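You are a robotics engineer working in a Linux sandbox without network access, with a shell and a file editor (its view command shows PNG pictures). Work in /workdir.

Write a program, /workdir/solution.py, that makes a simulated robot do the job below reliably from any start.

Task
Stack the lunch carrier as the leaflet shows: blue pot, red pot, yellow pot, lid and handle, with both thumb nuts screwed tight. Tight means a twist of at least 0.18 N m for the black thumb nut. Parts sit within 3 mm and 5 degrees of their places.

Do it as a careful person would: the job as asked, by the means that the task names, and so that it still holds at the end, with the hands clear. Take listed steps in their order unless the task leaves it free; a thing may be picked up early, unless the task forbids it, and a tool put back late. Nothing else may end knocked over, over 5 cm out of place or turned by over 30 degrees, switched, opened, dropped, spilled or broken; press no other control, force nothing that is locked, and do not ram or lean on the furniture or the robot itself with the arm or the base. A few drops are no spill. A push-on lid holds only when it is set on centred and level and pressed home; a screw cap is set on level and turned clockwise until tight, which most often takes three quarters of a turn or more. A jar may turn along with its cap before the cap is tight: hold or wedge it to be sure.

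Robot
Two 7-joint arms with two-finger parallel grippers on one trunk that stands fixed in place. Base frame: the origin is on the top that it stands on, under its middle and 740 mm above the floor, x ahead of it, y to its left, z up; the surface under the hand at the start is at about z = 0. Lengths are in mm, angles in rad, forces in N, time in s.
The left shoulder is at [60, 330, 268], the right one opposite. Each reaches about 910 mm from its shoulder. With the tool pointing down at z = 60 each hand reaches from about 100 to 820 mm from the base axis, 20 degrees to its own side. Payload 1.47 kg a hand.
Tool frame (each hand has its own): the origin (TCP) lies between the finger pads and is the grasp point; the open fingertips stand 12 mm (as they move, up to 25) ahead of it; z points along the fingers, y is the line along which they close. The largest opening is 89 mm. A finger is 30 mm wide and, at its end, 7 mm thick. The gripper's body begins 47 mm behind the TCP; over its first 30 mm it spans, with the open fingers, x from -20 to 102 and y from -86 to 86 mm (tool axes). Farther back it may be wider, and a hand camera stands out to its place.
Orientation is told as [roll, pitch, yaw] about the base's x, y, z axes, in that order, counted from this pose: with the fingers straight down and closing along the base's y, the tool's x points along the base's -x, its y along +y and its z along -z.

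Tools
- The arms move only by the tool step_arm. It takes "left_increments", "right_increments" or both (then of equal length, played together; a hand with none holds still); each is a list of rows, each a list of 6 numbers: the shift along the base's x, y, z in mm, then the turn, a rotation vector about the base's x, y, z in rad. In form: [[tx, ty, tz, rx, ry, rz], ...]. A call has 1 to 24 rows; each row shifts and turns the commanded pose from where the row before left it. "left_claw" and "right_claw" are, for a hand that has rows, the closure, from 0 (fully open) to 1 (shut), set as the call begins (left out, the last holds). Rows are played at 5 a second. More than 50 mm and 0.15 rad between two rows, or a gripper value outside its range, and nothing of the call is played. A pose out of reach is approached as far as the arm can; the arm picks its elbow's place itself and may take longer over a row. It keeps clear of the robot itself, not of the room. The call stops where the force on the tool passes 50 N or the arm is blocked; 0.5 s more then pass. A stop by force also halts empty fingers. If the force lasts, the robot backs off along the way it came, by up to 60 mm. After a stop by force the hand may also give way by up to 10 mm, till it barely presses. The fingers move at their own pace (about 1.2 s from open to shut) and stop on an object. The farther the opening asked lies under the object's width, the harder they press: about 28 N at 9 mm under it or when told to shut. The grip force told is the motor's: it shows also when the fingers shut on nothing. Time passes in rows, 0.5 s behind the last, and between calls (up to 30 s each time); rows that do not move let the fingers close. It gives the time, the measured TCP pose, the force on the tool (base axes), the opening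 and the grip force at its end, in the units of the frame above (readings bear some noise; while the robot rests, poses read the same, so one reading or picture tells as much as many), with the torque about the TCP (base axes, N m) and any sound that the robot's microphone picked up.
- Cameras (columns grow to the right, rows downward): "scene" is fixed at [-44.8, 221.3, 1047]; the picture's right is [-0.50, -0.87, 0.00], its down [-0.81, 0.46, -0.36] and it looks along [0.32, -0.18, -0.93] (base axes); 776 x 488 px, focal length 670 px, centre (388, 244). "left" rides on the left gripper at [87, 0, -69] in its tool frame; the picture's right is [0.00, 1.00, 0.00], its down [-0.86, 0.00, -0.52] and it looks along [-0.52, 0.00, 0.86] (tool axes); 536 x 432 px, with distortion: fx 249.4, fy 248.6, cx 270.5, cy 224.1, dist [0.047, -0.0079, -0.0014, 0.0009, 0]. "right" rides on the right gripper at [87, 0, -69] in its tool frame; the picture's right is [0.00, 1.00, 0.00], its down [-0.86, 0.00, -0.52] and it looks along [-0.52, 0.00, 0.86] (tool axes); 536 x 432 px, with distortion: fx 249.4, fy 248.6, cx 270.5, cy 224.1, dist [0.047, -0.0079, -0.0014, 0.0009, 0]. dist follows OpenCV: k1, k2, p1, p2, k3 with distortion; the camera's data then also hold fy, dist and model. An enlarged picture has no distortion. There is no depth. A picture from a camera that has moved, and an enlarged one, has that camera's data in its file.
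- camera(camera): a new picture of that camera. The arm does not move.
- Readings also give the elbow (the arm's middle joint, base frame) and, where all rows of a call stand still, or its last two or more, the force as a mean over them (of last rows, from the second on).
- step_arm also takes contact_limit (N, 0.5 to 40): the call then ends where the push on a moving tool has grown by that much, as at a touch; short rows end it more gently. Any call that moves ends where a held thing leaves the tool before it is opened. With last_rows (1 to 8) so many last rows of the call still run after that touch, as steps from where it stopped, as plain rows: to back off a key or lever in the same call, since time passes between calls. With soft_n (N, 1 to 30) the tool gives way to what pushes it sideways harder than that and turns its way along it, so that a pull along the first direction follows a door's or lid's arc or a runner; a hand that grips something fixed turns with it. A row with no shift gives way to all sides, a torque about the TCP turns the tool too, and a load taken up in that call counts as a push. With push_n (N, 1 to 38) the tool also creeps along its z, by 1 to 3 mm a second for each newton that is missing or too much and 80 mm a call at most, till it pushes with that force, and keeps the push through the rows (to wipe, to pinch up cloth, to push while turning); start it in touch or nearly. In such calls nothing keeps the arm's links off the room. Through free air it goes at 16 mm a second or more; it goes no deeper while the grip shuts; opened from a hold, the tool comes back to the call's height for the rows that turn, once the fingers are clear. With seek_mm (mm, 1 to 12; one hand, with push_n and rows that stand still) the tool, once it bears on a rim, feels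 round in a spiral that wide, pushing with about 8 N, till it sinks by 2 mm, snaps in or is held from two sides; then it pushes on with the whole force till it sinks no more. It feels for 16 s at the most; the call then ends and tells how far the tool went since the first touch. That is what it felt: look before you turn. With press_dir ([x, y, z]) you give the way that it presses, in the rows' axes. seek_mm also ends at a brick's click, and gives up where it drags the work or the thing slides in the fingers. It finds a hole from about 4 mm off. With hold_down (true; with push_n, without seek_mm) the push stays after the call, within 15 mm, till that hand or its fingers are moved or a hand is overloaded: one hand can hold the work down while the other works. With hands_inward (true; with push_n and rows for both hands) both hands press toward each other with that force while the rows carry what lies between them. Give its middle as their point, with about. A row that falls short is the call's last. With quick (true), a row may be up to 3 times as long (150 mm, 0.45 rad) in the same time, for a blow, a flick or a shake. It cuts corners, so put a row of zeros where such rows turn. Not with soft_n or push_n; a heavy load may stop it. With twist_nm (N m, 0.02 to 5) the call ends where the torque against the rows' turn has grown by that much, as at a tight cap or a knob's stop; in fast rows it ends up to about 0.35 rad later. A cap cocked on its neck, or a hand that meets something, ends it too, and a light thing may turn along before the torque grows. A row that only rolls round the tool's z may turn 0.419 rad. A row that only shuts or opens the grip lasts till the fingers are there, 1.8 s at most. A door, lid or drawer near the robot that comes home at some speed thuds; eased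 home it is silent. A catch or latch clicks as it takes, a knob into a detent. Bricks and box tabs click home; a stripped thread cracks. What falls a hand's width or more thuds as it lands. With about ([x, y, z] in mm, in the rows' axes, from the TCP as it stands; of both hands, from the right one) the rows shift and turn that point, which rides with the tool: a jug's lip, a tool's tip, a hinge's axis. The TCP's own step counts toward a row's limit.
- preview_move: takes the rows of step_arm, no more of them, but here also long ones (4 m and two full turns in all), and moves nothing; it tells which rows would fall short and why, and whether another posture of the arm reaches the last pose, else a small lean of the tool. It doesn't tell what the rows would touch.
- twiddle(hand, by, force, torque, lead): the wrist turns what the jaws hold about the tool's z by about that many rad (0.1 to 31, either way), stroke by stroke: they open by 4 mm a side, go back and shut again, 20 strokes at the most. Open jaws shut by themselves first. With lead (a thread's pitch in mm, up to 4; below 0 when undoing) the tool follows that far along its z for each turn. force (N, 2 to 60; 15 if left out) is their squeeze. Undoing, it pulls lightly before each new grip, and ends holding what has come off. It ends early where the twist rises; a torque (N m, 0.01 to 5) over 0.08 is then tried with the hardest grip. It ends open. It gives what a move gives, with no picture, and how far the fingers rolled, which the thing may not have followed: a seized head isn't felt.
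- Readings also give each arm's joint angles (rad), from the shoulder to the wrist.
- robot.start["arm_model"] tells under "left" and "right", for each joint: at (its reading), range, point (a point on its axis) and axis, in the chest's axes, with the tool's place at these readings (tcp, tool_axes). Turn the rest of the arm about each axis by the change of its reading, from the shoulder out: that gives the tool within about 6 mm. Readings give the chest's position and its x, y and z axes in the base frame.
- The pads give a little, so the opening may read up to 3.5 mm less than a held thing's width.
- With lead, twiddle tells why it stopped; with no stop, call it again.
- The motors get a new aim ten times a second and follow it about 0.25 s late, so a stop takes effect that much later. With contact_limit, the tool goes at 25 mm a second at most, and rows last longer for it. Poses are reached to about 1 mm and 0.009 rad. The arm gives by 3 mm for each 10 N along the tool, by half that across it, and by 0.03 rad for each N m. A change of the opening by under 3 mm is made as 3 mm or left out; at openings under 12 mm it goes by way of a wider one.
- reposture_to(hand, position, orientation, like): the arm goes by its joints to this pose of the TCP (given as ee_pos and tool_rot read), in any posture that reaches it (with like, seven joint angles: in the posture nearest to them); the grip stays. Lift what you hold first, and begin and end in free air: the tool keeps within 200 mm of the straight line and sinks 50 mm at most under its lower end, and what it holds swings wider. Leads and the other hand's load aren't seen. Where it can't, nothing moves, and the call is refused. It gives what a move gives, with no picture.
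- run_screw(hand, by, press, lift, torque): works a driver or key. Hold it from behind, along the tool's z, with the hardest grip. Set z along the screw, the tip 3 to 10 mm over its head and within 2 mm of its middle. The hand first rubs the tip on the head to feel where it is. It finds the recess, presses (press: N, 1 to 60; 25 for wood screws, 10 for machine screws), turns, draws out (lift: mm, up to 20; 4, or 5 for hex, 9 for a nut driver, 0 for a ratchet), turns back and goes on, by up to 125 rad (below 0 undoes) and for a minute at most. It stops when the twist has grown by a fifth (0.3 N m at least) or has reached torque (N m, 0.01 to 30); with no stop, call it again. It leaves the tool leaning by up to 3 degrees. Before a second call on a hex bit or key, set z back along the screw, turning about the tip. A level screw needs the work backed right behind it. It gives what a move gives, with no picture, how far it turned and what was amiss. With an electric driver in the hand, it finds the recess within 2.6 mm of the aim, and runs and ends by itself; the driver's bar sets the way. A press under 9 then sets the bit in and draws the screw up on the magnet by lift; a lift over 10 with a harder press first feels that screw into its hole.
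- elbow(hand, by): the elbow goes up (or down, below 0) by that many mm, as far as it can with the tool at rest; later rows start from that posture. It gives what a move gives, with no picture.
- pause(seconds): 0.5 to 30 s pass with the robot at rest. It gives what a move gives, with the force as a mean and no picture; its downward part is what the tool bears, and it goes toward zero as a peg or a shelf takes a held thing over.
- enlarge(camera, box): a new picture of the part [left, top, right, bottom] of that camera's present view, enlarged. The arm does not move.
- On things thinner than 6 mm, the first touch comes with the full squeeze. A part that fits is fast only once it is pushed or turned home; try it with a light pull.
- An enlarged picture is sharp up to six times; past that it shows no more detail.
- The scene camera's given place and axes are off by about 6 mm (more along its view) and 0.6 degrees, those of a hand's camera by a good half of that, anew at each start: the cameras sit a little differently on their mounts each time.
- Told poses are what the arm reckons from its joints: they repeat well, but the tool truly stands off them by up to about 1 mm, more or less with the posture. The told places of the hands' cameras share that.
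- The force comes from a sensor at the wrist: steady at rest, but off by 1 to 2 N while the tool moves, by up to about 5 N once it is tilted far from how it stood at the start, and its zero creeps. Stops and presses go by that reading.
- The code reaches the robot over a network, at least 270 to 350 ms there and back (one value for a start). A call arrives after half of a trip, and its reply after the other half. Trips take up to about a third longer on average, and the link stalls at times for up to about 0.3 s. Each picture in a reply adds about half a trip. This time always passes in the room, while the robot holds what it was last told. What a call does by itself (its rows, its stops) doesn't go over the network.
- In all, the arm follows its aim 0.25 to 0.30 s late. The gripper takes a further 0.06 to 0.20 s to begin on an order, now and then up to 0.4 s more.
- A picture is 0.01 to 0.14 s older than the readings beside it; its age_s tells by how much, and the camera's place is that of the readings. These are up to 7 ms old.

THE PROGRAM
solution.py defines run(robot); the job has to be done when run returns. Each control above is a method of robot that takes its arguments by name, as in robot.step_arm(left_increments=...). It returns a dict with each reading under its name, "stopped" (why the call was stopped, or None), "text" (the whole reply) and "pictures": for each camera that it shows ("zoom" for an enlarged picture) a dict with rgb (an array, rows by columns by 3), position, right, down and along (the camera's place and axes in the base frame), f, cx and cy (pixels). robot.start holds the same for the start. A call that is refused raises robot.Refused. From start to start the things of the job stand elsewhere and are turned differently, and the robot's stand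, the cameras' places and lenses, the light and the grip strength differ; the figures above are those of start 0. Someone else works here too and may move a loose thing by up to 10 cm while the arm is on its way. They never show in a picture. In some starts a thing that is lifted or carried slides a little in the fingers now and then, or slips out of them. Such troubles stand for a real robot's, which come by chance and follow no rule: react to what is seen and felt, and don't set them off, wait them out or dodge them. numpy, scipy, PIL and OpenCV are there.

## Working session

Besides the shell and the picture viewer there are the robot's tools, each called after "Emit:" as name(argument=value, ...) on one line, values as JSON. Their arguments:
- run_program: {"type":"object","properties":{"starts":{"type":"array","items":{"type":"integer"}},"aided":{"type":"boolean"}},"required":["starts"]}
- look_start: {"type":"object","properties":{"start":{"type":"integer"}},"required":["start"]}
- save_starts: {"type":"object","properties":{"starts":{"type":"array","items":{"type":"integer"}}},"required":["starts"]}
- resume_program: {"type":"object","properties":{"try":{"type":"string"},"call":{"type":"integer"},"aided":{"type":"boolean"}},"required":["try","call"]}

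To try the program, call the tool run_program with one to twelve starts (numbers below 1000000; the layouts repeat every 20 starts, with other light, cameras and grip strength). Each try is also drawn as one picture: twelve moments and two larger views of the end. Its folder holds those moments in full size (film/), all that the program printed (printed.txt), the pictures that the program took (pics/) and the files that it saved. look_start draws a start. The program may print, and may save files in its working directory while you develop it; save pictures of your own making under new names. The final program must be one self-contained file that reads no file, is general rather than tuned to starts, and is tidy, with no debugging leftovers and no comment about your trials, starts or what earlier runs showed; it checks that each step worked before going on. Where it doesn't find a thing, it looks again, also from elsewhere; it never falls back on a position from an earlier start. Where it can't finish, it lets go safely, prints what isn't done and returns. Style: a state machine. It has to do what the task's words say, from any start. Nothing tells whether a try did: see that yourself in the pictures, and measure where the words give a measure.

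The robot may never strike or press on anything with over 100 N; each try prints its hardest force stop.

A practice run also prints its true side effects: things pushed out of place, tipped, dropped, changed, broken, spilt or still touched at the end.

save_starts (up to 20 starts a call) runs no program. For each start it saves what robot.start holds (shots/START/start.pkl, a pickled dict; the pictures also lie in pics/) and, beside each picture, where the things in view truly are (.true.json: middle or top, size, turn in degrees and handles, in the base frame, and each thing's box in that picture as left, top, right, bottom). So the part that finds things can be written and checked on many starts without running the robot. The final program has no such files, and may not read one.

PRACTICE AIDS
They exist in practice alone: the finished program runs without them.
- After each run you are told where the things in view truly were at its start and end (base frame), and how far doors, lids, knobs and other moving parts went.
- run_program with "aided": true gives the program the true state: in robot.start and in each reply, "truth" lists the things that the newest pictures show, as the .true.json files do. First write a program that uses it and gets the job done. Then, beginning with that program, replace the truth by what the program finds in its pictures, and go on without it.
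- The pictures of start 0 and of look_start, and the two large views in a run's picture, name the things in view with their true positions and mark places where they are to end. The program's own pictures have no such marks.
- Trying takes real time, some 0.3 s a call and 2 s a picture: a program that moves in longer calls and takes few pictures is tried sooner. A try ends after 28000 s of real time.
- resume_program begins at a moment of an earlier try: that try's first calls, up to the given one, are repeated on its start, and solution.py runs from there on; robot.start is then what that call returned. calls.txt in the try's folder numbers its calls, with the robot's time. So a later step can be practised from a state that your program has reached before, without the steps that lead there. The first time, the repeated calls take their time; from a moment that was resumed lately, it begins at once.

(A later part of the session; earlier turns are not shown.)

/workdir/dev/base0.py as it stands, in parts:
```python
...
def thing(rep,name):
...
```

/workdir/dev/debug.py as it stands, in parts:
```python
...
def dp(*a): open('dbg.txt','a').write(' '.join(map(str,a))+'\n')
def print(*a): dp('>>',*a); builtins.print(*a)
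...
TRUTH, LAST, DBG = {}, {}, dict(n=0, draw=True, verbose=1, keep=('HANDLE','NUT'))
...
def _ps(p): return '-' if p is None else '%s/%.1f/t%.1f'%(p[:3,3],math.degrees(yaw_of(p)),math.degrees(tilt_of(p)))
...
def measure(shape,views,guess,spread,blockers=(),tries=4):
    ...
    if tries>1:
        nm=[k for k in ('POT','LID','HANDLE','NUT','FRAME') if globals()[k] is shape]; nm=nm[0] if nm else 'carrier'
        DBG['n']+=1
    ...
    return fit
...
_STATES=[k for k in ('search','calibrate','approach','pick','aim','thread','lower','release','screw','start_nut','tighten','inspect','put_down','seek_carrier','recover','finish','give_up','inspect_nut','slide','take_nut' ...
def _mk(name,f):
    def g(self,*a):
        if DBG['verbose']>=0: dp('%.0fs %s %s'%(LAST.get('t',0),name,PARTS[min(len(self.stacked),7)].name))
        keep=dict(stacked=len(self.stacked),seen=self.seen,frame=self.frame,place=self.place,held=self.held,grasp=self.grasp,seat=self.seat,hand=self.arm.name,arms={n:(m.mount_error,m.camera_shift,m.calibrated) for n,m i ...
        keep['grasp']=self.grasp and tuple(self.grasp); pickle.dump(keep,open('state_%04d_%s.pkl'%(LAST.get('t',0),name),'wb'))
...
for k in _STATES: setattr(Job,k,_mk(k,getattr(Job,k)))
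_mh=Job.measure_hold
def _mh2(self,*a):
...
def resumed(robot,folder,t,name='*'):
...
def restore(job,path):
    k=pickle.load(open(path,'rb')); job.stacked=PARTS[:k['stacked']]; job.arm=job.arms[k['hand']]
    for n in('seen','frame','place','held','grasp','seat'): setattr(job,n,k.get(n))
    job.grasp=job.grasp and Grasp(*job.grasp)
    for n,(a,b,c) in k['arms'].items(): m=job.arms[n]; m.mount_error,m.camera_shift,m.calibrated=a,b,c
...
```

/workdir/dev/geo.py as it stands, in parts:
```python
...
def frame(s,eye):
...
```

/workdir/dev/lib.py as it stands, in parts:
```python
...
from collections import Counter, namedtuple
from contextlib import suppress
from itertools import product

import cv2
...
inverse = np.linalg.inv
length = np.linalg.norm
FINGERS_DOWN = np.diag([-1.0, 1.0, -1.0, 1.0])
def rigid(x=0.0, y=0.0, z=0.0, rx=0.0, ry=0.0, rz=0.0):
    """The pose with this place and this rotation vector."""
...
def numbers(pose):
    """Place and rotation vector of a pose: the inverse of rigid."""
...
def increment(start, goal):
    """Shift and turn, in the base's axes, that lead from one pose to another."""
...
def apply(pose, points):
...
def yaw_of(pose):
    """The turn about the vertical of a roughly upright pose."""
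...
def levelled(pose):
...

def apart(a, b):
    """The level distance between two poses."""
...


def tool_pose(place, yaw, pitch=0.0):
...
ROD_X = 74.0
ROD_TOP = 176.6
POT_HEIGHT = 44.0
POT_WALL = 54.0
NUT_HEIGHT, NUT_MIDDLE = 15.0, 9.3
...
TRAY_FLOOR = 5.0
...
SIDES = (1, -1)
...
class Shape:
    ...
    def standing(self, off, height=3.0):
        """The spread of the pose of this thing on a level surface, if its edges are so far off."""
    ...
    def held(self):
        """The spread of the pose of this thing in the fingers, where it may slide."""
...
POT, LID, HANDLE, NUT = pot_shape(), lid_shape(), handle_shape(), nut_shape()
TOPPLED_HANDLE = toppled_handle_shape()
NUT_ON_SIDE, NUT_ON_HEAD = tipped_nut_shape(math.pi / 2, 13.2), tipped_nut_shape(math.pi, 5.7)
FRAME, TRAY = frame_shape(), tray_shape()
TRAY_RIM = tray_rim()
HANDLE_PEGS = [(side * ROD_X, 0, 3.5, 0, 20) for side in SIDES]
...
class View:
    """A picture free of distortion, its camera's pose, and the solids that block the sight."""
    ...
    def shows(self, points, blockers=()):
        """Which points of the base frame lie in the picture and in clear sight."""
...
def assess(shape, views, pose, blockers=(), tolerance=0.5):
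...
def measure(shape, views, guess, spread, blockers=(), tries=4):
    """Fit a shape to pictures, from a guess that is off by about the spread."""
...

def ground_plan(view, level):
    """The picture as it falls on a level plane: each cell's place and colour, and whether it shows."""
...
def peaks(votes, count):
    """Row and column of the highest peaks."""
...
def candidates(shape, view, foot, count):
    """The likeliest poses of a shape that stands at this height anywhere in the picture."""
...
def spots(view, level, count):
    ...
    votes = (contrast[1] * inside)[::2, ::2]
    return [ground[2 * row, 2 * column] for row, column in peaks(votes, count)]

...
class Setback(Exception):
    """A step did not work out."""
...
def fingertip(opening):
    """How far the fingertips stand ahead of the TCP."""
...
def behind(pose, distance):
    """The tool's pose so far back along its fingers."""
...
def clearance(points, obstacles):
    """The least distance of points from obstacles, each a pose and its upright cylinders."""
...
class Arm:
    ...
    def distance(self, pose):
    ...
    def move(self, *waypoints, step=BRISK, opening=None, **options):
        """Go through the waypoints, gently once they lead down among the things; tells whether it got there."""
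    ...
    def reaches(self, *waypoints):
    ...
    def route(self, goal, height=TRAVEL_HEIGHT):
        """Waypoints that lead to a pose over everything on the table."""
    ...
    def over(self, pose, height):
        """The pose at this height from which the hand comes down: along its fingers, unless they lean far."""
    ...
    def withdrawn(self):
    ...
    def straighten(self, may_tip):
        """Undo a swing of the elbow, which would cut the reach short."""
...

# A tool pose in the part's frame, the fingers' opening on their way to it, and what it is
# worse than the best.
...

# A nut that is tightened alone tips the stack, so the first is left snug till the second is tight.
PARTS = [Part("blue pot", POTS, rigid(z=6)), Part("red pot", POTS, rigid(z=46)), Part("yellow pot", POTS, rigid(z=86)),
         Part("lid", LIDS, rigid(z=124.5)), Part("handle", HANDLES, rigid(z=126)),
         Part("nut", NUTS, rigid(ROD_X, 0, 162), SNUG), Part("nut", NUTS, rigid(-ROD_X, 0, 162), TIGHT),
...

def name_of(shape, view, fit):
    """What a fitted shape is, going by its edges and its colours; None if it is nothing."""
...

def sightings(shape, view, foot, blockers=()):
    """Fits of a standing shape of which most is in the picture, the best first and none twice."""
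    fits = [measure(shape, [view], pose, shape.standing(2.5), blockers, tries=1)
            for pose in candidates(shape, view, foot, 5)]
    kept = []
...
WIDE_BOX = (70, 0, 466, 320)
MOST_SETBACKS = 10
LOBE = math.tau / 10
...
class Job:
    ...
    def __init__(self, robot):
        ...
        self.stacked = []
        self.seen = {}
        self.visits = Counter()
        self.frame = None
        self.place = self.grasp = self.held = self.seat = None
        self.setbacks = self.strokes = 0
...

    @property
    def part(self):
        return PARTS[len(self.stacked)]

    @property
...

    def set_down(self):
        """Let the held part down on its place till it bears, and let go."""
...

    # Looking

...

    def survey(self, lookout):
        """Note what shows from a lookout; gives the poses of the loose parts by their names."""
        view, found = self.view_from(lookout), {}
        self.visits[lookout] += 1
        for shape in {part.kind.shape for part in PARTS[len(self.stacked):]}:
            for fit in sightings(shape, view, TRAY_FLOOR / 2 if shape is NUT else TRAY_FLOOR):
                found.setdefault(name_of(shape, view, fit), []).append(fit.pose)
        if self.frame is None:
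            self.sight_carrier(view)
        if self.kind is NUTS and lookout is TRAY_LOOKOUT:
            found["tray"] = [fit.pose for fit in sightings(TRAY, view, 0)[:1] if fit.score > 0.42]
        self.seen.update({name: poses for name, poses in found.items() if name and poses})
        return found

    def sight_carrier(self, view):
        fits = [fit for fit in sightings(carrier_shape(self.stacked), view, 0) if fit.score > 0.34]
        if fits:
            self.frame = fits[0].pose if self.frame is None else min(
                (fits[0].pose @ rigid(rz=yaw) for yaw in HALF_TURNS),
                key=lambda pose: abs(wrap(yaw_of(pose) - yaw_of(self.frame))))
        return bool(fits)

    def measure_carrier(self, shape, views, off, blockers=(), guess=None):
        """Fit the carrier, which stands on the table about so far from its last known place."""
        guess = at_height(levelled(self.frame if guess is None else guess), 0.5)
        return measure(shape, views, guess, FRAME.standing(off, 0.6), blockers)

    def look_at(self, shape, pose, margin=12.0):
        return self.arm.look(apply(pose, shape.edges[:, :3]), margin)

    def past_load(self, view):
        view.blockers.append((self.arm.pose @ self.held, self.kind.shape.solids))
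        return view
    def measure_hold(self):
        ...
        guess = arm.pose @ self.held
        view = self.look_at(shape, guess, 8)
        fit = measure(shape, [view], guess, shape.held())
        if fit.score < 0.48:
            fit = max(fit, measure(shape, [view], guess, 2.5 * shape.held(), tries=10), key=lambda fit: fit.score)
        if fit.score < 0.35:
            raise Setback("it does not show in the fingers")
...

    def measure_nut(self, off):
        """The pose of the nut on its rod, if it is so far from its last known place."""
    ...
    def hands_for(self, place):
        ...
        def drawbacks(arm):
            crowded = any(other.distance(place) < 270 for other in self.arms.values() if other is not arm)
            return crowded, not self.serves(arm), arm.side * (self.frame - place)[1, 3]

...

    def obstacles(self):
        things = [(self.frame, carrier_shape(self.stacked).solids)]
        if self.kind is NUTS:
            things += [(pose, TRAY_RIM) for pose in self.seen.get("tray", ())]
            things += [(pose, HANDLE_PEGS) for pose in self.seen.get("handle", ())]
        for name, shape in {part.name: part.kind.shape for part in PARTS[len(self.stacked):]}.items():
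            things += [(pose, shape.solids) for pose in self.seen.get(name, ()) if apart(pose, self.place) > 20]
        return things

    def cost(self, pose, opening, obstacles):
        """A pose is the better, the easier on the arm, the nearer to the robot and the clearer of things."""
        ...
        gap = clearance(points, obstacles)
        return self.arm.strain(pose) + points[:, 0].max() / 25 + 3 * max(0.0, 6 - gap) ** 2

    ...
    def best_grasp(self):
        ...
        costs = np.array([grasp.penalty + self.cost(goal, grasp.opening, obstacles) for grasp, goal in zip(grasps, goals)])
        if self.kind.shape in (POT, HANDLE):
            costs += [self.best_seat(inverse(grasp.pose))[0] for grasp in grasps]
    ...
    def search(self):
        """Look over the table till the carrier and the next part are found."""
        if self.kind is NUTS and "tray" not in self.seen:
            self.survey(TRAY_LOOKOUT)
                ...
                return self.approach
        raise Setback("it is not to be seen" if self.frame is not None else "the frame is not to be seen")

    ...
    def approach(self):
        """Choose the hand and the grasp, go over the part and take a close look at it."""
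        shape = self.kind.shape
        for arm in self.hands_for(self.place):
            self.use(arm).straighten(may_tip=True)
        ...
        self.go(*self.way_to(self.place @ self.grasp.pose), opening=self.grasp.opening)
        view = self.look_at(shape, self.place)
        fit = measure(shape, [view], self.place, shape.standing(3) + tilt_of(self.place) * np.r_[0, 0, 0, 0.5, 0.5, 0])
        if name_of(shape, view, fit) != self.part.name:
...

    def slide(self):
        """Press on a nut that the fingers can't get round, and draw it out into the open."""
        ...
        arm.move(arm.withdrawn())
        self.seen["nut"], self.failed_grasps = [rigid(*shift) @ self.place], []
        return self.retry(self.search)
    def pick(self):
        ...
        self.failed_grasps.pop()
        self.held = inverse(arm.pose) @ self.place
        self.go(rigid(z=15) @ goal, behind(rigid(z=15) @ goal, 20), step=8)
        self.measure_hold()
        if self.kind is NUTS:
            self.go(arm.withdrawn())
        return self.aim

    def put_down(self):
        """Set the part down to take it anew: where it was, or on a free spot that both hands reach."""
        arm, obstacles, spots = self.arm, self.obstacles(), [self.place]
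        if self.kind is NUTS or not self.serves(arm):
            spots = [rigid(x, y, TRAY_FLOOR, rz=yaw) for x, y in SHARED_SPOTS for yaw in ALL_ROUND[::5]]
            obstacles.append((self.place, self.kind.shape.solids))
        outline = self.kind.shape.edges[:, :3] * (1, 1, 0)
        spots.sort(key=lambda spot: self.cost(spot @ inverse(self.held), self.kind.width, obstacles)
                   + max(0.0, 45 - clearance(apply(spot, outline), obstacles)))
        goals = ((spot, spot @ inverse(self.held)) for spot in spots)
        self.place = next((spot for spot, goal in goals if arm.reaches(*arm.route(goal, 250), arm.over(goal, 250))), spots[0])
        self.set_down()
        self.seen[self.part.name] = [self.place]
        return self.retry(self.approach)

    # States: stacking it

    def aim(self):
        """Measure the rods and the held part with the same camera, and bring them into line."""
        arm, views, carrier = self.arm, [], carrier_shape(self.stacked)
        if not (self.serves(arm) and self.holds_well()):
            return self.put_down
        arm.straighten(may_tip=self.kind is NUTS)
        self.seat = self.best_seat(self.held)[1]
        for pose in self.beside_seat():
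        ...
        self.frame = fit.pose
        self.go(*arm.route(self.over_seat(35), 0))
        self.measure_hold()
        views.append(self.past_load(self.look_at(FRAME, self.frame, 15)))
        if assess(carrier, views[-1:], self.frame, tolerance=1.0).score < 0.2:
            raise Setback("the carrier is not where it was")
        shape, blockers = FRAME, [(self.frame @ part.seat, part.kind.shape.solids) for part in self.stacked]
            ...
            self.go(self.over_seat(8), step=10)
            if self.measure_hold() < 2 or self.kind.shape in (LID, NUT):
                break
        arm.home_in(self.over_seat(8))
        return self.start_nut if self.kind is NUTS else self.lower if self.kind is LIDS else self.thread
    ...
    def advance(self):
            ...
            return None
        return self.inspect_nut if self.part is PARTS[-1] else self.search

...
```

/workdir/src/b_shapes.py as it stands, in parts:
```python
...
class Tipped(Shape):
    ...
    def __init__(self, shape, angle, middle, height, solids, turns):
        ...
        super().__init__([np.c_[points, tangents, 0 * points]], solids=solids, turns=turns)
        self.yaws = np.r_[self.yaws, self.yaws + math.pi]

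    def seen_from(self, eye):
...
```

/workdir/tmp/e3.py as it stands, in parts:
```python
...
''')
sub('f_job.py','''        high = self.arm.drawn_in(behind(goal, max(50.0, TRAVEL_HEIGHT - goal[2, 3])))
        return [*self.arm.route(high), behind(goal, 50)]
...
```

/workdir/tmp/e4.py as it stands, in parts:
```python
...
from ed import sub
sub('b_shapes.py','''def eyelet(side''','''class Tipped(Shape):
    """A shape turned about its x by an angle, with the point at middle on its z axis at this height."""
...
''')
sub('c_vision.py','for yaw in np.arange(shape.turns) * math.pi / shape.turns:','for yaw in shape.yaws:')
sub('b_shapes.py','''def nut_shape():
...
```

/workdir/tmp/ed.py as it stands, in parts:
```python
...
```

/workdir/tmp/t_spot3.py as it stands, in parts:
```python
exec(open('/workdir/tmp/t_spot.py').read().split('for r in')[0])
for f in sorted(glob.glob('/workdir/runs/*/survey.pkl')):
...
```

```bash
cd /workdir && cp -r src tmp/src_before_lies && cat > tmp/e1.py <<'E'
import sys; sys.path.insert(0,'/workdir/tmp')
from ed import sub
sub('a_geometry.py','from contextlib import suppress\n','from contextlib import suppress\nfrom dataclasses import dataclass\n')
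sub('a_geometry.py','''def apart(a, b):''','''def pinned(pose, point, place):
    """The pose, shifted so that a point of its frame comes to a place."""
    return rigid(*(place - apply(pose, point))) @ pose


def apart(a, b):''')
sub('c_vision.py','''def ground_plan(view, level):''','''def track(shape, view, guess):
    """Fit a shape that may have slid or tipped, seeking ever wider till it fits well."""
    fits = []
    for scale, tries in ((1, 4), (2.5, 10), (6, 16)):
        if all(fit.score < 0.48 for fit in fits):
            fits.append(measure(shape, [view], guess, scale * shape.held(), tries=tries))
    return max(fits, key=lambda fit: fit.score)


def ground_plan(view, level):''')
sub('c_vision.py','''    return [ground[2 * row, 2 * column] for row, column in peaks(votes, count)]''','''    return [ground[2 * row, 2 * column] for row, column in peaks(votes, count) if votes[row, column] > 0.04]''')

s=open('/workdir/src/e_parts.py').read()
head=s[:s.index('# A tool pose in the part')]
new=head+'''# pose: the tool's pose in the part's frame. opening: the fingers' on their way to it; with none, they
# press on the part to slide it. penalty: what it is worse than the best. release: the tool's pose, over
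# a spot, at which it sets the part down tipped over.
Grasp = namedtuple("Grasp", "pose opening penalty release", defaults=[None])
# seat: its pose in the finished carrier. twist: what a nut has to bear, in N m.
Part = namedtuple("Part", "name kind seat twist", defaults=[0.0])
Sighting = namedtuple("Sighting", "kind pose")

SNUG, TIGHT_ENOUGH, TIGHT = 0.12, 0.2, 0.26
HALF_TURNS = (0.0, math.pi)
CROSSWISE = (math.pi / 2, -math.pi / 2)
ALL_ROUND = np.arange(30) * math.tau / 30


@dataclass(eq=False)
class Kind:
    """A sort of part, lying one way up."""

    shape: Shape
    least_score: float  # what its edges must fit by
    grasps: list
    width: float  # what the fingers read when they hold it
    top: float = 0.0  # the height of what they hold it by
    entry: float = 0.0  # the height at which a rod enters it


def pinch(point, yaw, lean, aside, depth, width):
    """The tool's pose with a point between the pads, so far aside from their middle and short of their tips."""
    return tool_pose(point, yaw, lean) @ rigid(-aside, 0, depth - fingertip(width))


def nut_grasps(yaws, top, penalty):
    """Upright if it may be, leaning near the arm's base, off-centre near a rim, sliding out of a corner."""
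    grasps = []
    for yaw, lean in product(yaws, (0, 0.3, -0.3, 0.5, -0.5)):
        grasps += [Grasp(pinch((0, 0, 3 + 11 * abs(lean)), yaw, lean, shift - 12 * lean, 0, 25), 36,
                         penalty + 20 * abs(lean) + abs(shift)) for shift in (0, 4, -4)]
        grasps.append(Grasp(pinch((0, 0, top), yaw, lean, -11 * np.sign(lean), 0, 0), 0, penalty + 20 * abs(lean) + 25))
    return grasps


def tipping_grasp(points, yaw, leans, aside, depth, width):
    """A grasp whose lean and point differ between picking up and setting down."""
    pose, release = (pinch(point, yaw, lean, aside, depth, width) for point, lean in zip(points, leans))
    return Grasp(pose, width + 13, 10 * abs(leans[0]), release)


POTS = Kind(POT, 0.38, [Grasp(tool_pose((0, side * POT_WALL, 49.5), yaw), 24, 0) for side in SIDES for yaw in HALF_TURNS],
            width=6.8, top=POT_HEIGHT, entry=32.5)
LIDS = Kind(LID, 0.5, [Grasp(tool_pose((0, 0, 42), yaw), 48, 0) for yaw in ALL_ROUND], width=26, top=31)
HANDLES = Kind(HANDLE, 0.42, [Grasp(tool_pose((0, 0, 63), yaw), 42, 0) for yaw in HALF_TURNS], width=17.5, top=63)
NUTS = Kind(NUT, 0.5, nut_grasps(ALL_ROUND, NUT_HEIGHT, 0), width=26.5, top=NUT_HEIGHT)

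# A part that has dropped may lie another way up. The wrist tips it by about a quarter turn at a time.
POSTS = ((0, -22, 9.5), (0, 0, 58))
TOPPLED_HANDLES = Kind(TOPPLED_HANDLE, 0.4, [
    tipping_grasp(POSTS, math.pi / 2, (-0.45, 1.2), 4, 3, 70),
    tipping_grasp(POSTS, -math.pi / 2, (1.0, -0.66), -10, 5.8, 70),
    *(Grasp(pinch(POSTS[0], yaw, 0, 0, 7, 70), 83, 40) for yaw in CROSSWISE)], width=68.5)
NUTS_ON_SIDE = Kind(NUT_ON_SIDE, 0.37, [
    tipping_grasp(((0, 0, 13.2), (0, 0, 12)), math.pi / 2, (-0.4, 0.85), -6, 3, 25),
    tipping_grasp(((0, 0, 13.2), (0, 0, 12)), -math.pi / 2, (1.0, -0.3), -1.8, 1.7, 25),
    *nut_grasps(CROSSWISE, 26.5, 40)], width=26.5)
NUTS_ON_HEAD = Kind(NUT_ON_HEAD, 0.4, [
    *(tipping_grasp(((0, 0, 5.7), (0, 0, 13.8)), yaw, (1.0, -0.45), -10.5, 0.9, 25) for yaw in ALL_ROUND),
    *nut_grasps(ALL_ROUND, NUT_HEIGHT, 40)], width=26.5)

'''+s[s.index('# A nut that is tightened alone'):]
open('/workdir/src/e_parts.py','w').write(new)
s=new
sub('e_parts.py',s[s.index('def name_of('):s.index('def sightings(')],'''def name_of(kind, view, fit):
    """What a fitted part is, going by its edges and its colours; None if it is nothing."""
    pose = fit.pose
    if fit.score < kind.least_score:
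        return None
    if kind is POTS:
        red, green, blue = np.vstack([ring_colours(view, pose, 51, 38), ring_colours(view, pose, 52, 30)]).T
        shares = {"blue pot": 2 * np.mean(blue > red), "red pot": np.mean(green < 0.5 * red),
                  "yellow pot": np.mean((green > 0.62 * red) & (blue < 0.55 * green))}
        return max(shares, key=shares.get)
    if kind is LIDS:
        return "lid" if brightness(view, pose, 7, 31) < 0.75 * brightness(view, pose, 45, 8) else None
    return "handle" if kind in (HANDLES, TOPPLED_HANDLES) else "nut"


def nut_at(view, place):
    """The nut that lies about at this place, whichever way up; None if none shows there."""
    guesses = [(kind, place) for kind in (NUTS, NUTS_ON_HEAD)]
    guesses += [(NUTS_ON_SIDE, place @ rigid(rz=yaw)) for yaw in np.arange(8) * math.tau / 8]
    fits = [(kind, measure(kind.shape, [view], guess, kind.shape.standing(4.5), tries=1 if kind is NUTS_ON_SIDE else 4))
            for kind, guess in guesses]
    kind, fit = max(fits, key=lambda pair: pair[1].score / pair[0].least_score)
    yaw = yaw_of(fit.pose if kind is NUTS_ON_SIDE else place)
    return Sighting(kind, rigid(*fit.pose[:3, 3], rz=yaw)) if fit.score > kind.least_score else None


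''')
sub('e_parts.py','def sightings(shape, view, foot, blockers=()):','def sightings(shape, view, foot):')
sub('e_parts.py','shape.standing(2.5), blockers, tries=1)\n            for pose in candidates(shape, view, foot, 5)]','shape.standing(2.5), tries=1) for pose in candidates(shape, view, foot, 5)]')
E
python tmp/e1.py && dev/build.sh && cat > tmp/t_wide.py <<'E'
import sys,glob,pickle,time; sys.path.insert(0,'/workdir/dev')
from lib import *
np.set_printoptions(precision=2,suppress=True,linewidth=200)
def job(f):
    S=pickle.load(open(f,'rb')); T=[t for t in S['truth'] if 'nut' in t['name']]; H=[t for t in S['truth'] if 'handle' in t['name']][0]; tr,fa,ht,hf=[],[],[],[]
    for v in S['views'][2:4]:
        v=View(v['pic'],v['cam'],v['block'])
        for x in sightings(NUT,v,2.5): (tr if min(length(x.pose[:2,3]-t['centre'][:2]) for t in T)<12 else fa).append(x.score)
        for x in sightings(HANDLE,v,5)[:1]:
            if length(x.pose[:2,3]-H['centre'][:2])<15: ht.append(x.score)
        hf+=[x.score for x in sightings(TOPPLED_HANDLE,v,2.5)[:1]]
    return tr,fa,ht,hf
def job2(a):
    r,d=a; v=View(d['pic'],d['cam'],d['block']); return [x.score for x in sightings(HANDLE,v,5)[:1]]
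if __name__=='__main__':
    from multiprocessing import Pool
    R=Pool(2).map(job,sorted(glob.glob('/workdir/runs/*/survey.pkl')))
    for i,n in enumerate(('nut true','nut false','handle true','toppled false')): print(n,np.percentile(sum((r[i] for r in R),[]),[0,5,25,50,75,95,100]))
    J=[(r,d) for r in ('028_start40','028_start56','028_start58') for d in pickle.load(open('/workdir/runs/%s/shots.pkl'%r,'rb')) if 'wide' in d['tag']]
    print('upright on toppled',np.sort(sum(Pool(2).map(job2,J),[])))
E
python tmp/t_wide.py
```

```text
nut true [0.38 0.39 0.43 0.46 0.5  0.52 0.53]
nut false [0.11 0.15 0.24 0.26 0.31 0.35 0.39]
handle true [0.49 0.5  0.51 0.51 0.52 0.54 0.56]
toppled false [0.15 0.25 0.27 0.29 0.31 0.36 0.37]
upright on toppled [0.16 0.17 0.2  0.2  0.2  0.2  0.21 0.21 0.21 0.21 0.21 0.21 0.21 0.22 0.23 0.24 0.24 0.24 0.25 0.25 0.26 0.26 0.27 0.28]
```

```bash
cd /workdir && cat > tmp/e1.py <<'E'
import sys; sys.path.insert(0,'/workdir/tmp')
from ed import sub
F='f_job.py'
def between(a,b):
    s=open('/workdir/src/'+F).read(); i=s.index(a); return s[i:s.index(b,i)]
sub(F,'MOST_SETBACKS = 10','MOST_SETBACKS = 12')
sub(F,'''        self.seen = {}
        self.visits = Counter()
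        self.frame = None
''','''        self.seen, self.fixtures = {}, {}
        self.visits = Counter()
        self.frame = None
        self.kind = self.part.kind
''')
sub(F,'''    @property
    def kind(self):
        return self.part.kind
''','''    @property
    def upright(self):
        return self.kind is self.part.kind
''')
sub(F,between('    def set_down(self):','    # Looking'),'''    def release(self):
        """The tool's pose over a spot when the held part stands on it; a pot rights itself in the fingers."""
        if self.grasp.release is not None:
            return self.grasp.release
        pose, tips = inverse(self.held), (0, 0, fingertip(self.kind.width))
        return pinned(self.grasp.pose, tips, apply(pose, tips)) if self.kind is POTS else pose

    def way_down(self, spot):
        """Waypoints that bring the held part, clear of the rods, to just over a spot."""
        arm, goal = self.arm, spot @ self.release()
        hang = arm.pose[2, 3] - apply(arm.pose @ self.held, self.kind.shape.edges[:, :3])[:, 2].min()
        return arm.route(rigid(z=25) @ goal, (ROD_TOP + 45 + hang) * (apart(goal, arm.pose) > 30))

    def set_down(self):
        """Let the held part down on its place till it bears, and let go."""
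        arm, goal = self.arm, self.place @ self.release()
        self.go(*self.way_down(self.place))
        arm.move(rigid(z=-15) @ goal, step=1.5, contact_limit=5 if self.kind is POTS else 2.5)
        if arm.pose[2, 3] > goal[2, 3] + 10:
            raise Setback("something is in the way of setting it down")
        self.let_go()

''')
sub(F,between('    def survey(self, lookout):','    def sight_carrier'),'''    def survey(self, lookout):
        """Note what shows from a lookout; gives the sightings of the next part."""
        view, found, wanted = self.view_from(lookout), {}, self.part.kind
        self.visits[lookout] += 1
        kinds = {part.kind for part in PARTS[len(self.stacked):]} - {NUTS}
        for kind in [*kinds, *[TOPPLED_HANDLES] * (wanted is HANDLES)]:
            for fit in sightings(kind.shape, view, TRAY_FLOOR):
                found.setdefault(name_of(kind, view, fit), []).append(Sighting(kind, fit.pose))
        nuts = [Sighting(NUTS, fit.pose) for fit in sightings(NUT, view, TRAY_FLOOR / 2) if fit.score > 0.37]
        found["nut"] = self.sight_nuts(view, [nut.pose for nut in nuts]) if wanted is NUTS else nuts
        if self.frame is None:
            self.sight_carrier(view)
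        if wanted in (HANDLES, NUTS) and lookout is TRAY_LOOKOUT:
            self.fixtures.update({"tray": (fit.pose, TRAY_RIM) for fit in sightings(TRAY, view, 0)[:1] if fit.score > 0.42})
        if "handle" in found:
            self.fixtures.setdefault("pegs", (found["handle"][0].pose, HANDLE_PEGS))
        self.seen.update({name: things for name, things in found.items() if name and things})
        return found.get(self.part.name)

    def sight_nuts(self, view, places):
        """Enlarge these places and the dark spots of a view, to see if they are nuts and which way up."""
        for x, y, _ in spots(view, 14, 6):
            if all(apart(place, rigid(x, y)) > 18 for place in places):
                places.append(rigid(x, y, TRAY_FLOOR / 2))
        nuts = []
        for place in places:
            nut = nut_at(self.look_at(NUT, place, 16), place)
            if nut and all(apart(nut.pose, other.pose) > 10 for other in nuts):
                nuts.append(nut)
        return nuts

''')
sub(F,'''        view = self.look_at(shape, guess, 8)
        fit = measure(shape, [view], guess, shape.held())
        if fit.score < 0.48:
            fit = max(fit, measure(shape, [view], guess, 2.5 * shape.held(), tries=10), key=lambda fit: fit.score)
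''','''        fit = track(shape, self.look_at(shape, guess, 8), guess)
''')
sub(F,'''    def measure_nut(self, off):''','''    def holes_on_rods(self, pose):
        """Those of the two holes of a pot or the handle that have a rod in them."""
        holes = np.array([(side * ROD_X, 0, self.kind.entry) for side in SIDES])
        x, y, z = apply(inverse(self.frame) @ pose, holes).T
        return holes[(np.hypot(abs(x) - ROD_X, y) < 7) & (z < ROD_TOP) & (self.kind in (POTS, HANDLES))]

    def examine(self):
        """A close look at the part before it is taken; None if it is not about where it was seen."""
        kind, shape = self.kind, self.kind.shape
        view = self.look_at(shape, self.place)
        if self.part.kind is NUTS:
            return nut_at(view, self.place)
        fit = measure(shape, [view], self.place, shape.standing(3))
        if fit.score < 0.55:
            fit = max(fit, track(shape, view, self.place), key=lambda fit: fit.score)
        return Sighting(kind, fit.pose) if name_of(kind, view, fit) == self.part.name else None

    def measure_nut(self, off):''')
sub(F,'return crowded, not self.serves(arm), arm','return crowded, self.upright and not self.serves(arm), arm')
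sub(F,between('    def obstacles(self):','    def cost('),'''    def obstacles(self):
        """What is known to stand on the table, but for the part that is being fetched."""
        things = [(self.frame, carrier_shape(self.stacked).solids), *self.fixtures.values()]
        for name in {part.name for part in PARTS[len(self.stacked):]}:
            things += [(pose, kind.shape.solids) for kind, pose in self.seen.get(name, ()) if apart(pose, self.place) > 20]
        return things

''')
sub(F,'3 * max(0.0, 6 - gap) ** 2','1.5 * max(0.0, 9 - gap) ** 2')
sub(F,'if self.kind.shape in (POT, HANDLE):','if self.kind in (POTS, HANDLES):')
sub(F,between('        if self.kind is NUTS and "tray" not in','        raise Setback("it is not to be seen"'),'''        self.kind, known = self.part.kind, self.seen.get(self.part.name)
        if self.kind in (HANDLES, NUTS) and "tray" not in self.fixtures:
            self.survey(TRAY_LOOKOUT)
        order = sorted(LOOKOUTS, key=lambda lookout: apart(known[0].pose, rigid(lookout.x, lookout.y))
                       if known else self.visits[lookout])
        for lookout in order + SPARE_LOOKOUTS:
            found = self.survey(lookout)
            if found and self.frame is not None:
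                found.sort(key=lambda thing: self.hands_for(thing.pose)[0].distance(thing.pose))
                self.kind, self.place = found[self.setbacks // 3 % len(found)]
                return self.approach
''')
sub(F,'''        shape = self.kind.shape
        for arm in self.hands_for(self.place):''','''        for arm in self.hands_for(self.place):''')
sub(F,between('        view = self.look_at(shape, self.place)\n        fit = measure(shape, [view], self.place, shape.standing(3) +','    def slide'),'''        seen = self.examine()
        if seen is None:
            raise Setback("it is not where it was")
        as_planned = seen.kind is self.kind and length(increment(self.place, seen.pose) / ([12] * 3 + [0.3] * 3)) < 1
        self.kind, self.place = seen
        if not as_planned:
            return self.retry(self.approach)
        return self.pick if self.grasp.opening else self.slide

''')
sub(F,'[rigid(*shift) @ self.place], []','[Sighting(self.kind, rigid(*shift) @ self.place)], []')
sub(F,between('        self.held = inverse(arm.pose) @ self.place\n','    # States: stacking it'),'''        self.held = inverse(arm.pose) @ self.place
        holes = self.holes_on_rods(self.place)
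        if len(holes):
            pivot = holes.mean(0)
            self.go(pinned(levelled(self.place), pivot, apply(self.place, pivot)) @ inverse(self.held), step=2)
        if len(holes) == 2:
            return self.lower
        lifted = rigid(z=15) @ arm.pose
        self.go(lifted, behind(lifted, 20), step=8)
        if self.upright:
            self.measure_hold()
        if self.part.kind is NUTS or not self.upright:
            self.go(arm.withdrawn())
        return self.aim if self.upright else self.put_down

    def put_down(self):
        """Set the part down to take it anew: where it stood, or on a free spot that both hands reach."""
        arm, name, release = self.arm, self.part.name, self.release()
        obstacles = [*self.obstacles(), (self.place, self.kind.shape.solids)]
        outline = self.part.kind.shape.edges[:, :3] * (1, 1, 0)
        spots = sorted((rigid(x, y, TRAY_FLOOR, rz=yaw) for x, y in SHARED_SPOTS for yaw in ALL_ROUND[::3]),
                       key=lambda spot: self.cost(spot @ release, self.kind.width + 14, obstacles)
                       + max(0.0, 45 - clearance(apply(spot, outline), obstacles)))
        if self.kind in (POTS, LIDS) and self.serves(arm):
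            spots[:0] = [self.seen[name][0].pose @ rigid(rz=yaw) for yaw in HALF_TURNS]
        self.place = next((spot for spot in spots[:30] if arm.reaches(*self.way_down(spot), spot @ release)), spots[0])
        self.set_down()
        self.seen[name] = [Sighting(self.kind, self.place)]
        return self.retry(self.approach if self.upright else self.search)

''')
sub(F,'''        self.go(*arm.route(self.over_seat(35), 0))
        self.measure_hold()
''','''        self.go(*arm.route(self.over_seat(35), 0))
        self.measure_hold()
        if not self.holds_well():
            return self.put_down
''')
sub(F,'''            if self.measure_hold() < 2 or self.kind.shape in (LID, NUT):
                break
''','''            slid = self.measure_hold()
            if not self.holds_well():
                return self.put_down
            if slid < 2 or self.kind in (LIDS, NUTS):
                break
''')
sub(F,'''        fit = measure(shape, [view], guess, shape.held())
        if name_of(shape, view, fit) != self.part.name:''','''        fit = track(shape, view, guess)
        if name_of(self.kind, view, fit) != self.part.name:''')
sub(F,'''        return self.inspect_nut if self.part is PARTS[-1] else self.search''','''        self.kind = self.part.kind
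        return self.inspect_nut if self.part is PARTS[-1] else self.search''')
sub(F,'''            self.measure_hold()
            return self.aim
        self.let_go()
        arm.straighten(may_tip=True)
        self.borne = 0.0
''','''            if not self.upright:
                return self.put_down
            self.measure_hold()
            return self.aim
        self.let_go()
        arm.straighten(may_tip=True)
        self.kind, self.borne = self.part.kind, 0.0
''')
E
python tmp/e1.py && python - <<'E'
import re
s=open('/workdir/dev/debug.py').read()
s=s.replace("for k in ('POT','LID','HANDLE','NUT','FRAME')","for k in ('POT','LID','HANDLE','NUT','FRAME','NUT_ON_HEAD','TOPPLED_HANDLE')")
s=s.replace("keep=dict(stacked=len(self.stacked),seen=self.seen,","keep=dict(stacked=len(self.stacked),seen={n:[(_kn(k),p) for k,p in v] for n,v in self.seen.items()},fixtures=self.fixtures,kind=_kn(self.kind),")
s=s.replace("def _mk(name,f):","def _kn(k): return [n for n,v in globals().items() if v is k and n.isupper()][0]\ndef _mk(name,f):")
s=s.replace("PARTS[min(len(self.stacked),7)].name))\n        keep","PARTS[min(len(self.stacked),7)].name),'' if self.upright else _kn(self.kind))\n        keep")
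s=s.replace("""    for n in('seen','frame','place','held','grasp','seat'): setattr(job,n,k.get(n))
""","""    for n in('frame','place','held','grasp','seat'): setattr(job,n,k.get(n))
    if 'kind' in k: job.kind=globals()[k['kind']]; job.fixtures=k['fixtures']; job.seen={n:[Sighting(globals()[a],p) for a,p in v] for n,v in k['seen'].items()}
    else:
        job.kind=job.part.kind; K={p.name:p.kind for p in PARTS}; job.seen={n:[Sighting(K[n],p) for p in v] for n,v in k['seen'].items() if n in K}
        job.fixtures={f:(k['seen'][n][0],S) for f,n,S in (('tray','tray',TRAY_RIM),('pegs','handle',HANDLE_PEGS)) if n in k['seen']}
""")
s=s.replace("_mh=Job.measure_hold","""_na=nut_at
def nut_at(view,place):
    old=dict(DBG); DBG.update(verbose=0,draw=False,keep=()); r=_na(view,place); DBG.update(verbose=old['verbose'],draw=old['draw'],keep=old['keep'])
    cv2.imwrite('m%03d_nutat.jpg'%DBG['n'],np.clip(view.rgb,0,255).astype(np.uint8)[:,:,::-1])
    dp('   m%d nut_at'%DBG['n'],place[:2,3],r and (_kn(r.kind)+' '+_ps(r.pose)+' %.2f'%assess(r.kind.shape,[view],r.pose).score)); return r
_bg=Job.best_grasp
def _bg2(self):
    g=_bg(self)
    if g: dp('   grasp',self.arm.name,'open',g.opening,'lean %.2f'%numbers(rigid(rz=-yaw_of(g.pose@FINGERS_DOWN))@g.pose@FINGERS_DOWN)[4],'yaw %.2f'%yaw_of(self.place@g.pose@FINGERS_DOWN),'tip' if g.release is not None else '')
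    return g
Job.best_grasp=_bg2
_mh=Job.measure_hold""")
open('/workdir/dev/debug.py','w').write(s)
E
cat > dev/x_resume.py <<'E'

def run(robot):
    job=resumed(robot,'023_start41',723); job.seat=None; job.held=None; job.run()
E
dev/build.sh dev/debug.py dev/x_resume.py; python -m pyflakes dev/lib.py 2>&1 | head
```

```text
python3.13: No module named pyflakes
```

Emit:
resume_program(try="023_start41", call=326, aided=true)

```text
start 41: the program ran to its end; ended at 1268 s after 235 calls; force stops 0; side effects: none; picture: runs/029_start41/film.png
truly, at the start (base frame, mm): lunch carrier frame middle [400.0, 204.0, 88.0], turned 168.0 degrees; blue lunch pot middle [429.0, 459.0, 27.0], turned -85.0 degrees; red lunch pot middle [443.0, -35.0, 27.0], turned -90.0 degrees; yellow lunch pot middle [284.0, 447.0, 27.0], turned -85.0 degrees; white lunch pot lid middle [295.0, -7.0, 21.0], turned -90.0 degrees; carrying handle middle [390.0, -163.0, 41.0], turned 0.0 degrees; black thumb nut middle [344.0, -213.0, 8.0], turned -23.0 degrees; black thumb nut middle [130.0, -80.0, 8.0], turned 19.0 degrees; lunch carrier leaflet middle [635.0, 195.0, 133.0], turned -90.0 degrees; brown parts tray middle [370.0, -65.0, 9.0], turned -90.0 degrees; brown parts tray middle [356.0, 453.0, 7.0], turned -85.0 degrees
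truly, at the end (base frame, mm): lunch carrier frame middle [395.0, 208.0, 88.0], turned 164.0 degrees; blue lunch pot middle [396.0, 208.0, 28.0], turned 164.0 degrees; red lunch pot middle [395.0, 208.0, 68.0], turned -16.0 degrees; yellow lunch pot middle [395.0, 207.0, 108.0], turned 164.0 degrees; white lunch pot lid middle [394.0, 206.0, 140.0], turned -82.0 degrees; carrying handle middle [395.0, 208.0, 162.0], turned 165.0 degrees; black thumb nut middle [466.0, 187.0, 170.0], turned 89.0 degrees; black thumb nut middle [324.0, 228.0, 169.0], turned 55.0 degrees; brown parts tray middle [356.0, 453.0, 7.0], turned -85.0 degrees
nut: it is not where it was
nut: it is not where it was
The carrier is stacked and both nuts are tight.
```

```bash
cd /workdir; grep -v "tw \|true frame" runs/029_start41/dbg.txt | cut -c1-190 | awk '/start_nut/{exit} {print}' | head -90
```

```text
0s search nut 
   m2 nut_at [ 379.3 -250.6] NUTS_ON_HEAD [ 380.2 -251.4    1.8]/43.2/t0.0 0.60
   m4 nut_at [4.7 2.4] None
   m6 nut_at [235.7  56.4] None
   m8 nut_at [256.7  56.4] None
   m10 nut_at [ -13.3 -309.6] None
   m12 nut_at [ 115.7 -285.6] None
726s approach nut NUTS_ON_HEAD
   grasp right open 38 lean 1.00 yaw -2.18 tip
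   m14 nut_at [ 380.2 -251.4] NUTS_ON_HEAD [ 380.  -252.3    1.9]/43.2/t0.0 0.69
757s pick nut NUTS_ON_HEAD
770s put_down nut NUTS_ON_HEAD
770s release nut NUTS_ON_HEAD
770s release nut NUTS_ON_HEAD
770s release nut NUTS_ON_HEAD
770s release nut NUTS_ON_HEAD
   ! step_arm stopped in row 20 (right hand): the force on the tool change [292.5, -61.3, 37.0] [0.5, 0.1, 0.3] 25.9
794s search nut NUTS_ON_HEAD
   m16 nut_at [314.8 -72.5] NUTS_ON_SIDE [311.9 -70.2   5.9]/65.8/t0.0 0.39
   m18 nut_at [599.8  32.5] None
   m20 nut_at [ 323.8 -489.5] None
   m22 nut_at [ 350.8 -489.5] None
   m24 nut_at [ 227.8 -177.5] None
   m26 nut_at [227.8  20.5] None
797s approach nut NUTS_ON_SIDE
   grasp right open 38 lean -0.40 yaw 2.72 tip
   m28 nut_at [311.9 -70.2] None
>> nut: it is not where it was
827s recover nut NUTS_ON_SIDE
   extra {'right hand out of reach, approached as far as the arm can': 'row 1'}
837s search nut 
   m30 nut_at [317.5 -71.9] NUTS_ON_SIDE [312.1 -70.2   5.8]/65.8/t0.0 0.41
   m32 nut_at [596.5  27.1] None
   m34 nut_at [233.5  57.1] None
   m36 nut_at [ 227.5 -176.9] None
   m38 nut_at [227.5  30.1] None
   m40 nut_at [560.5 -17.9] None
842s approach nut NUTS_ON_SIDE
   grasp right open 38 lean -0.40 yaw 2.72 tip
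   m42 nut_at [312.1 -70.2] None
>> nut: it is not where it was
872s recover nut NUTS_ON_SIDE
   extra {'right hand out of reach, approached as far as the arm can': 'row 1'}
882s search nut 
   m44 nut_at [317.5 -69.5] NUTS_ON_SIDE [311.9 -70.1   5.9]/65.6/t0.0 0.39
   m46 nut_at [233.5  56.5] None
   m48 nut_at [ 227.5 -177.5] None
   m50 nut_at [557.5 -18.5] None
   m52 nut_at [227.5  11.5] None
   m54 nut_at [227.5 -81.5] None
890s approach nut NUTS_ON_SIDE
   grasp right open 38 lean -0.40 yaw 2.72 tip
   m56 nut_at [311.9 -70.1] NUTS_ON_SIDE [310.  -68.7   4.4]/62.4/t0.0 0.39
923s pick nut NUTS_ON_SIDE
936s put_down nut NUTS_ON_SIDE
936s release nut NUTS_ON_SIDE
936s release nut NUTS_ON_SIDE
936s release nut NUTS_ON_SIDE
936s release nut NUTS_ON_SIDE
   ! step_arm stopped in row 20 (right hand): the force on the tool change [281.7, -121.6, 34.3] [0.2, -0.3, 0.5] 25.9
960s search nut NUTS_ON_SIDE
   m58 nut_at [ 279.8 -113.6] NUTS [ 279.4 -113.6   -2.6]/23.5/t0.0 0.70
   m60 nut_at [599.7  31.7] None
   m62 nut_at [ 323.7 -490.3] None
   m64 nut_at [ 350.7 -490.3] None
   m66 nut_at [ 227.7 -178.3] None
   m68 nut_at [227.7  22.7] None
963s approach nut 
   grasp left open 36 lean 0.00 yaw 1.46 
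   m70 nut_at [ 279.4 -113.6] NUTS [ 281.7 -113.6    6.3]/23.5/t0.0 0.66
994s pick nut 
   m71 NUT [ 281.8 -113.4   40.4]/23.0/t0.8 sc 0.65 n 115  [281,-114,47]/22/t0 [321,226,169]/56/t0
   slid [ 0.1 -0.5  0.6 -0.   0.8  0.6] held [-0.1  0.3 28.4] open 26.9
1008s aim nut 
   extra {'left hand out of reach, approached as far as the arm can': 'row 1'}
   m72 carrier [391.1 205.4   0.8]/166.8/t0.2 sc 0.45 n 707 [0.45, 0.45] 
   m73 NUT [463.4 188.5 213.2]/104.4/t0.5 sc 0.52 n 115  [463,189,220]/105/t1 [321,226,169]/56/t0
   slid [ 0.8 -0.  -0.8  0.3  0.6  1.2] held [ 0.8  0.3 27.6] open 26.9
   m74 FRAME [392.2 206.1   1.2]/165.6/t0.1 sc 0.37 n 296 [0.33, 0.44, 0.34] 
   m75 NUT [463.2 187.8 184.9]/104.3/t0.5 sc 0.48 n 114  [463,188,192]/105/t1 [321,226,169]/56/t0
   slid [-0.7 -0.7  0.5  0.2  0.1  0.6] held [ 0.1 -0.5 28.1] open 26.9
```

```bash
cd /workdir && python - <<'E'
import cv2,numpy as np
ims=[cv2.imread('runs/029_start41/m%03d_nutat.jpg'%i) for i in (16,28,56)]
ims=[cv2.resize((255*(i/255.)**0.6).astype(np.uint8),None,fx=.75,fy=.75) for i in ims]
cv2.imwrite('tmp/a.png',np.hstack(ims))
E
ls runs/029_start41/pics | head -30; grep -n enlarge runs/029_start41/calls.txt | tail -n +1 | head -3; wc -l runs/029_start41/calls.txt
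```

```text
379_zoom.json
379_zoom.png
380_zoom.json
380_zoom.png
381_zoom.json
381_zoom.png
382_zoom.json
382_zoom.png
383_zoom.json
383_zoom.png
384_zoom.json
384_zoom.png
385_zoom.json
385_zoom.png
389_zoom.json
389_zoom.png
404_zoom.json
404_zoom.png
405_zoom.json
405_zoom.png
406_zoom.json
406_zoom.png
407_zoom.json
407_zoom.png
409_zoom.json
409_zoom.png
410_zoom.json
410_zoom.png
411_zoom.json
411_zoom.png
3:3 5.9 s enlarge
5:5 13.7 s enlarge
10:10 24.0 s enlarge
561 runs/029_start41/calls.txt
```

View /workdir/tmp/a.png

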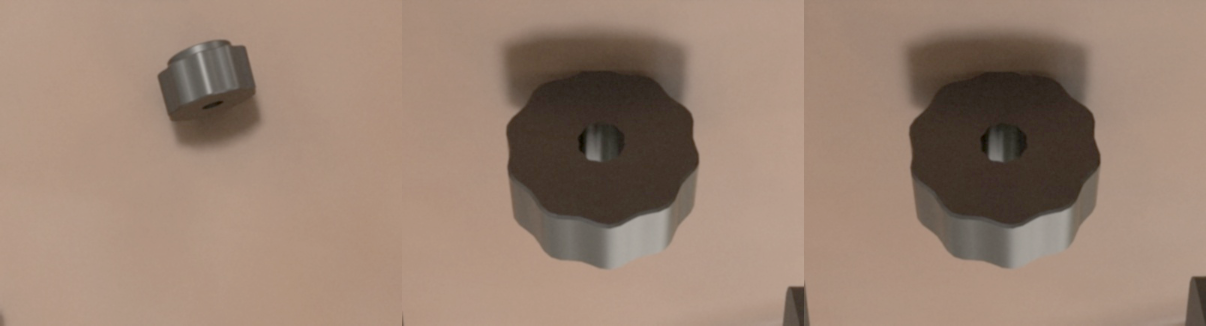

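```bash
cd /workdir && cat > tmp/e1.py <<'E'
import sys; sys.path.insert(0,'/workdir/tmp')
from ed import sub
sub('b_shapes.py','''        self.yaws = np.r_[self.yaws, self.yaws + math.pi]
''','''        self.yaws, self.centre = np.r_[self.yaws, self.yaws + math.pi], np.array([0, 0, height])
''')
sub('e_parts.py','''    guesses = [(kind, place) for kind in (NUTS, NUTS_ON_HEAD)]
    guesses += [(NUTS_ON_SIDE, place @ rigid(rz=yaw)) for yaw in np.arange(8) * math.tau / 8]
    fits = [(kind, measure(kind.shape, [view], guess, kind.shape.standing(4.5), tries=1 if kind is NUTS_ON_SIDE else 4))
            for kind, guess in guesses]
    kind, fit = max(fits, key=lambda pair: pair[1].score / pair[0].least_score)
    yaw = yaw_of(fit.pose if kind is NUTS_ON_SIDE else place)
    return Sighting(kind, rigid(*fit.pose[:3, 3], rz=yaw)) if fit.score > kind.least_score else None
''','''    standing, rolling = np.array([[4.5, 4.5, 3, 0.002, roll, 0.3] for roll in (0.002, 0.25)])
    guesses = [place @ rigid(rz=yaw) for yaw in np.arange(8) * math.tau / 8]
    rough = max((measure(NUT_ON_SIDE, [view], guess, rolling, tries=1) for guess in guesses), key=lambda fit: fit.score)
    fits = {kind: measure(kind.shape, [view], place, standing) for kind in (NUTS, NUTS_ON_HEAD)}
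    fits[NUTS_ON_SIDE] = measure(NUT_ON_SIDE, [view], rough.pose, rolling * (0.3, 0.3, 0.3, 1, 1, 0.3))
    kind = max(fits, key=lambda kind: fits[kind].score / kind.least_score)
    pose, centre = fits[kind].pose, kind.shape.centre
    pose = pinned(levelled(pose if kind is NUTS_ON_SIDE else place), centre, apply(pose, centre))
    return Sighting(kind, pose) if fits[kind].score > kind.least_score else None
''')
E
python tmp/e1.py && dev/build.sh && cat > tmp/t_lies3.py <<'E'
import sys,glob,pickle,time,json; sys.path.insert(0,'/workdir/dev')
import lib
from lib import *
np.set_printoptions(precision=1,suppress=True,linewidth=200)
def load(path,cal):
    d=json.load(open(path[:-4]+'.json')); d['rgb']=cv2.imread(path)[:,:,::-1].copy()
    told=np.eye(4); told[:3,:3]=Rotation.from_matrix(np.c_[d['right'],d['down'],d['along']]).as_matrix(); told[:3,3]=d['position']
    return dict(pic=d,cam=cal[1]@told@cal[0],block=[])
_m=lib.measure; LOG=[]
def m(*a,**k): f=_m(*a,**k); LOG.append(f.score); return f
lib.measure=m
def job(a):
    tag,d,c=a
    v=View(d['pic'],d['cam'],d['block']); t0=time.time(); LOG.clear()
    r=nut_at(v,rigid(c[0]+2,c[1]-3,2.5))
    return '%s | up %.2f head %.2f side %.2f | %s %.1fs'%(tag,*LOG[-3:],r and '%s %d'%(r.pose[:3,3]-(c[0],c[1],0),math.degrees(yaw_of(r.pose))),time.time()-t0)
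if __name__=='__main__':
  J=[]
  for r in ('027_start41','028_start58'):
    for d in pickle.load(open('/workdir/runs/%s/shots.pkl'%r,'rb')):
        if not any(k in d['tag'] for k in ('zoom','close','side1','side-1')): continue
        tn=[t for t in d['truth'] if 'nut' in t['name'] and t['centre'][2]<60]; tn.sort(key=lambda t:-t['tilt'])
        J.append((r[-2:]+d['tag'],d,tn[0]['centre']))
  cal=pickle.load(open(sorted(glob.glob('runs/029_start41/state_*'))[1],'rb'))['arms']['right']
  P=sorted(glob.glob('runs/029_start41/pics/*zoom.png'))
  L=[l.split() for l in open('runs/029_start41/dbg.txt') if 'nut_at' in l]
  for p in P[8:34]:
      d=load(p,cal); v=View(d['pic'],d['cam'])
      if d['pic']['f']>700 and v.shows(np.array([[312,-70,18.]]))[0]: J.append((p[-12:],d,(312,-70)))
  from multiprocessing import Pool
  print(*Pool(2).map(job,J),sep='\n')
E
python tmp/t_lies3.py
```

```text
41invzoom | up 0.68 head 0.61 side 0.23 | [0.7 0.7 2.8] 0 2.4s
41f1close | up 0.69 head 0.71 side 0.37 | [ 0.6 -0.2  1.3] 0 2.4s
41sidezoom | up 0.25 head 0.24 side 0.43 | [ 1.7 -0.5  7.6] 89 2.3s
41side1 | up 0.35 head 0.35 side 0.52 | [ 1.6 -0.2  6.1] 89 2.3s
41side-1 | up 0.35 head 0.37 side 0.54 | [2.  0.5 9.4] 90 2.1s
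41f2close | up 0.32 head 0.29 side 0.65 | [2.  0.2 6.3] 90 2.1s
41upzoom | up 0.75 head 0.41 side 0.17 | [0.5 0.8 1.5] 0 2.2s
58zoom | up 0.22 head 0.23 side 0.48 | [-4.8  2.3  4.2] -119 2.2s
58zoom | up 0.26 head 0.27 side 0.55 | [-6.   1.7  4.6] -118 2.3s
58zoom | up 0.20 head 0.18 side 0.51 | [-5.4  2.5  3.2] -119 2.2s
58zoom | up 0.23 head 0.20 side 0.47 | [-3.7  3.2  3.7] -119 2.2s
58zoom | up 0.26 head 0.19 side 0.32 | None 2.3s
58zoom | up 0.21 head 0.19 side 0.50 | [-3.7  4.5  2.9] -119 2.3s
58zoom | up 0.20 head 0.21 side 0.48 | [-5.9  1.6  7.3] -119 2.3s
58zoom | up 0.21 head 0.22 side 0.47 | [-4.7  2.4  2.2] -118 2.3s
405_zoom.png | up 0.28 head 0.20 side 0.36 | None 1.9s
416_zoom.png | up 0.33 head 0.32 side 0.65 | [0.2 0.1 6.2] 66 1.9s
423_zoom.png | up 0.26 head 0.21 side 0.35 | None 2.1s
433_zoom.png | up 0.33 head 0.26 side 0.65 | [0.1 0.3 5.9] 65 2.0s
441_zoom.png | up 0.29 head 0.19 side 0.33 | None 1.9s
452_zoom.png | up 0.32 head 0.31 side 0.64 | [-0.2  0.2  6. ] 66 2.0s
468_zoom.png | up 0.02 head 0.03 side 0.18 | None 1.6s
```

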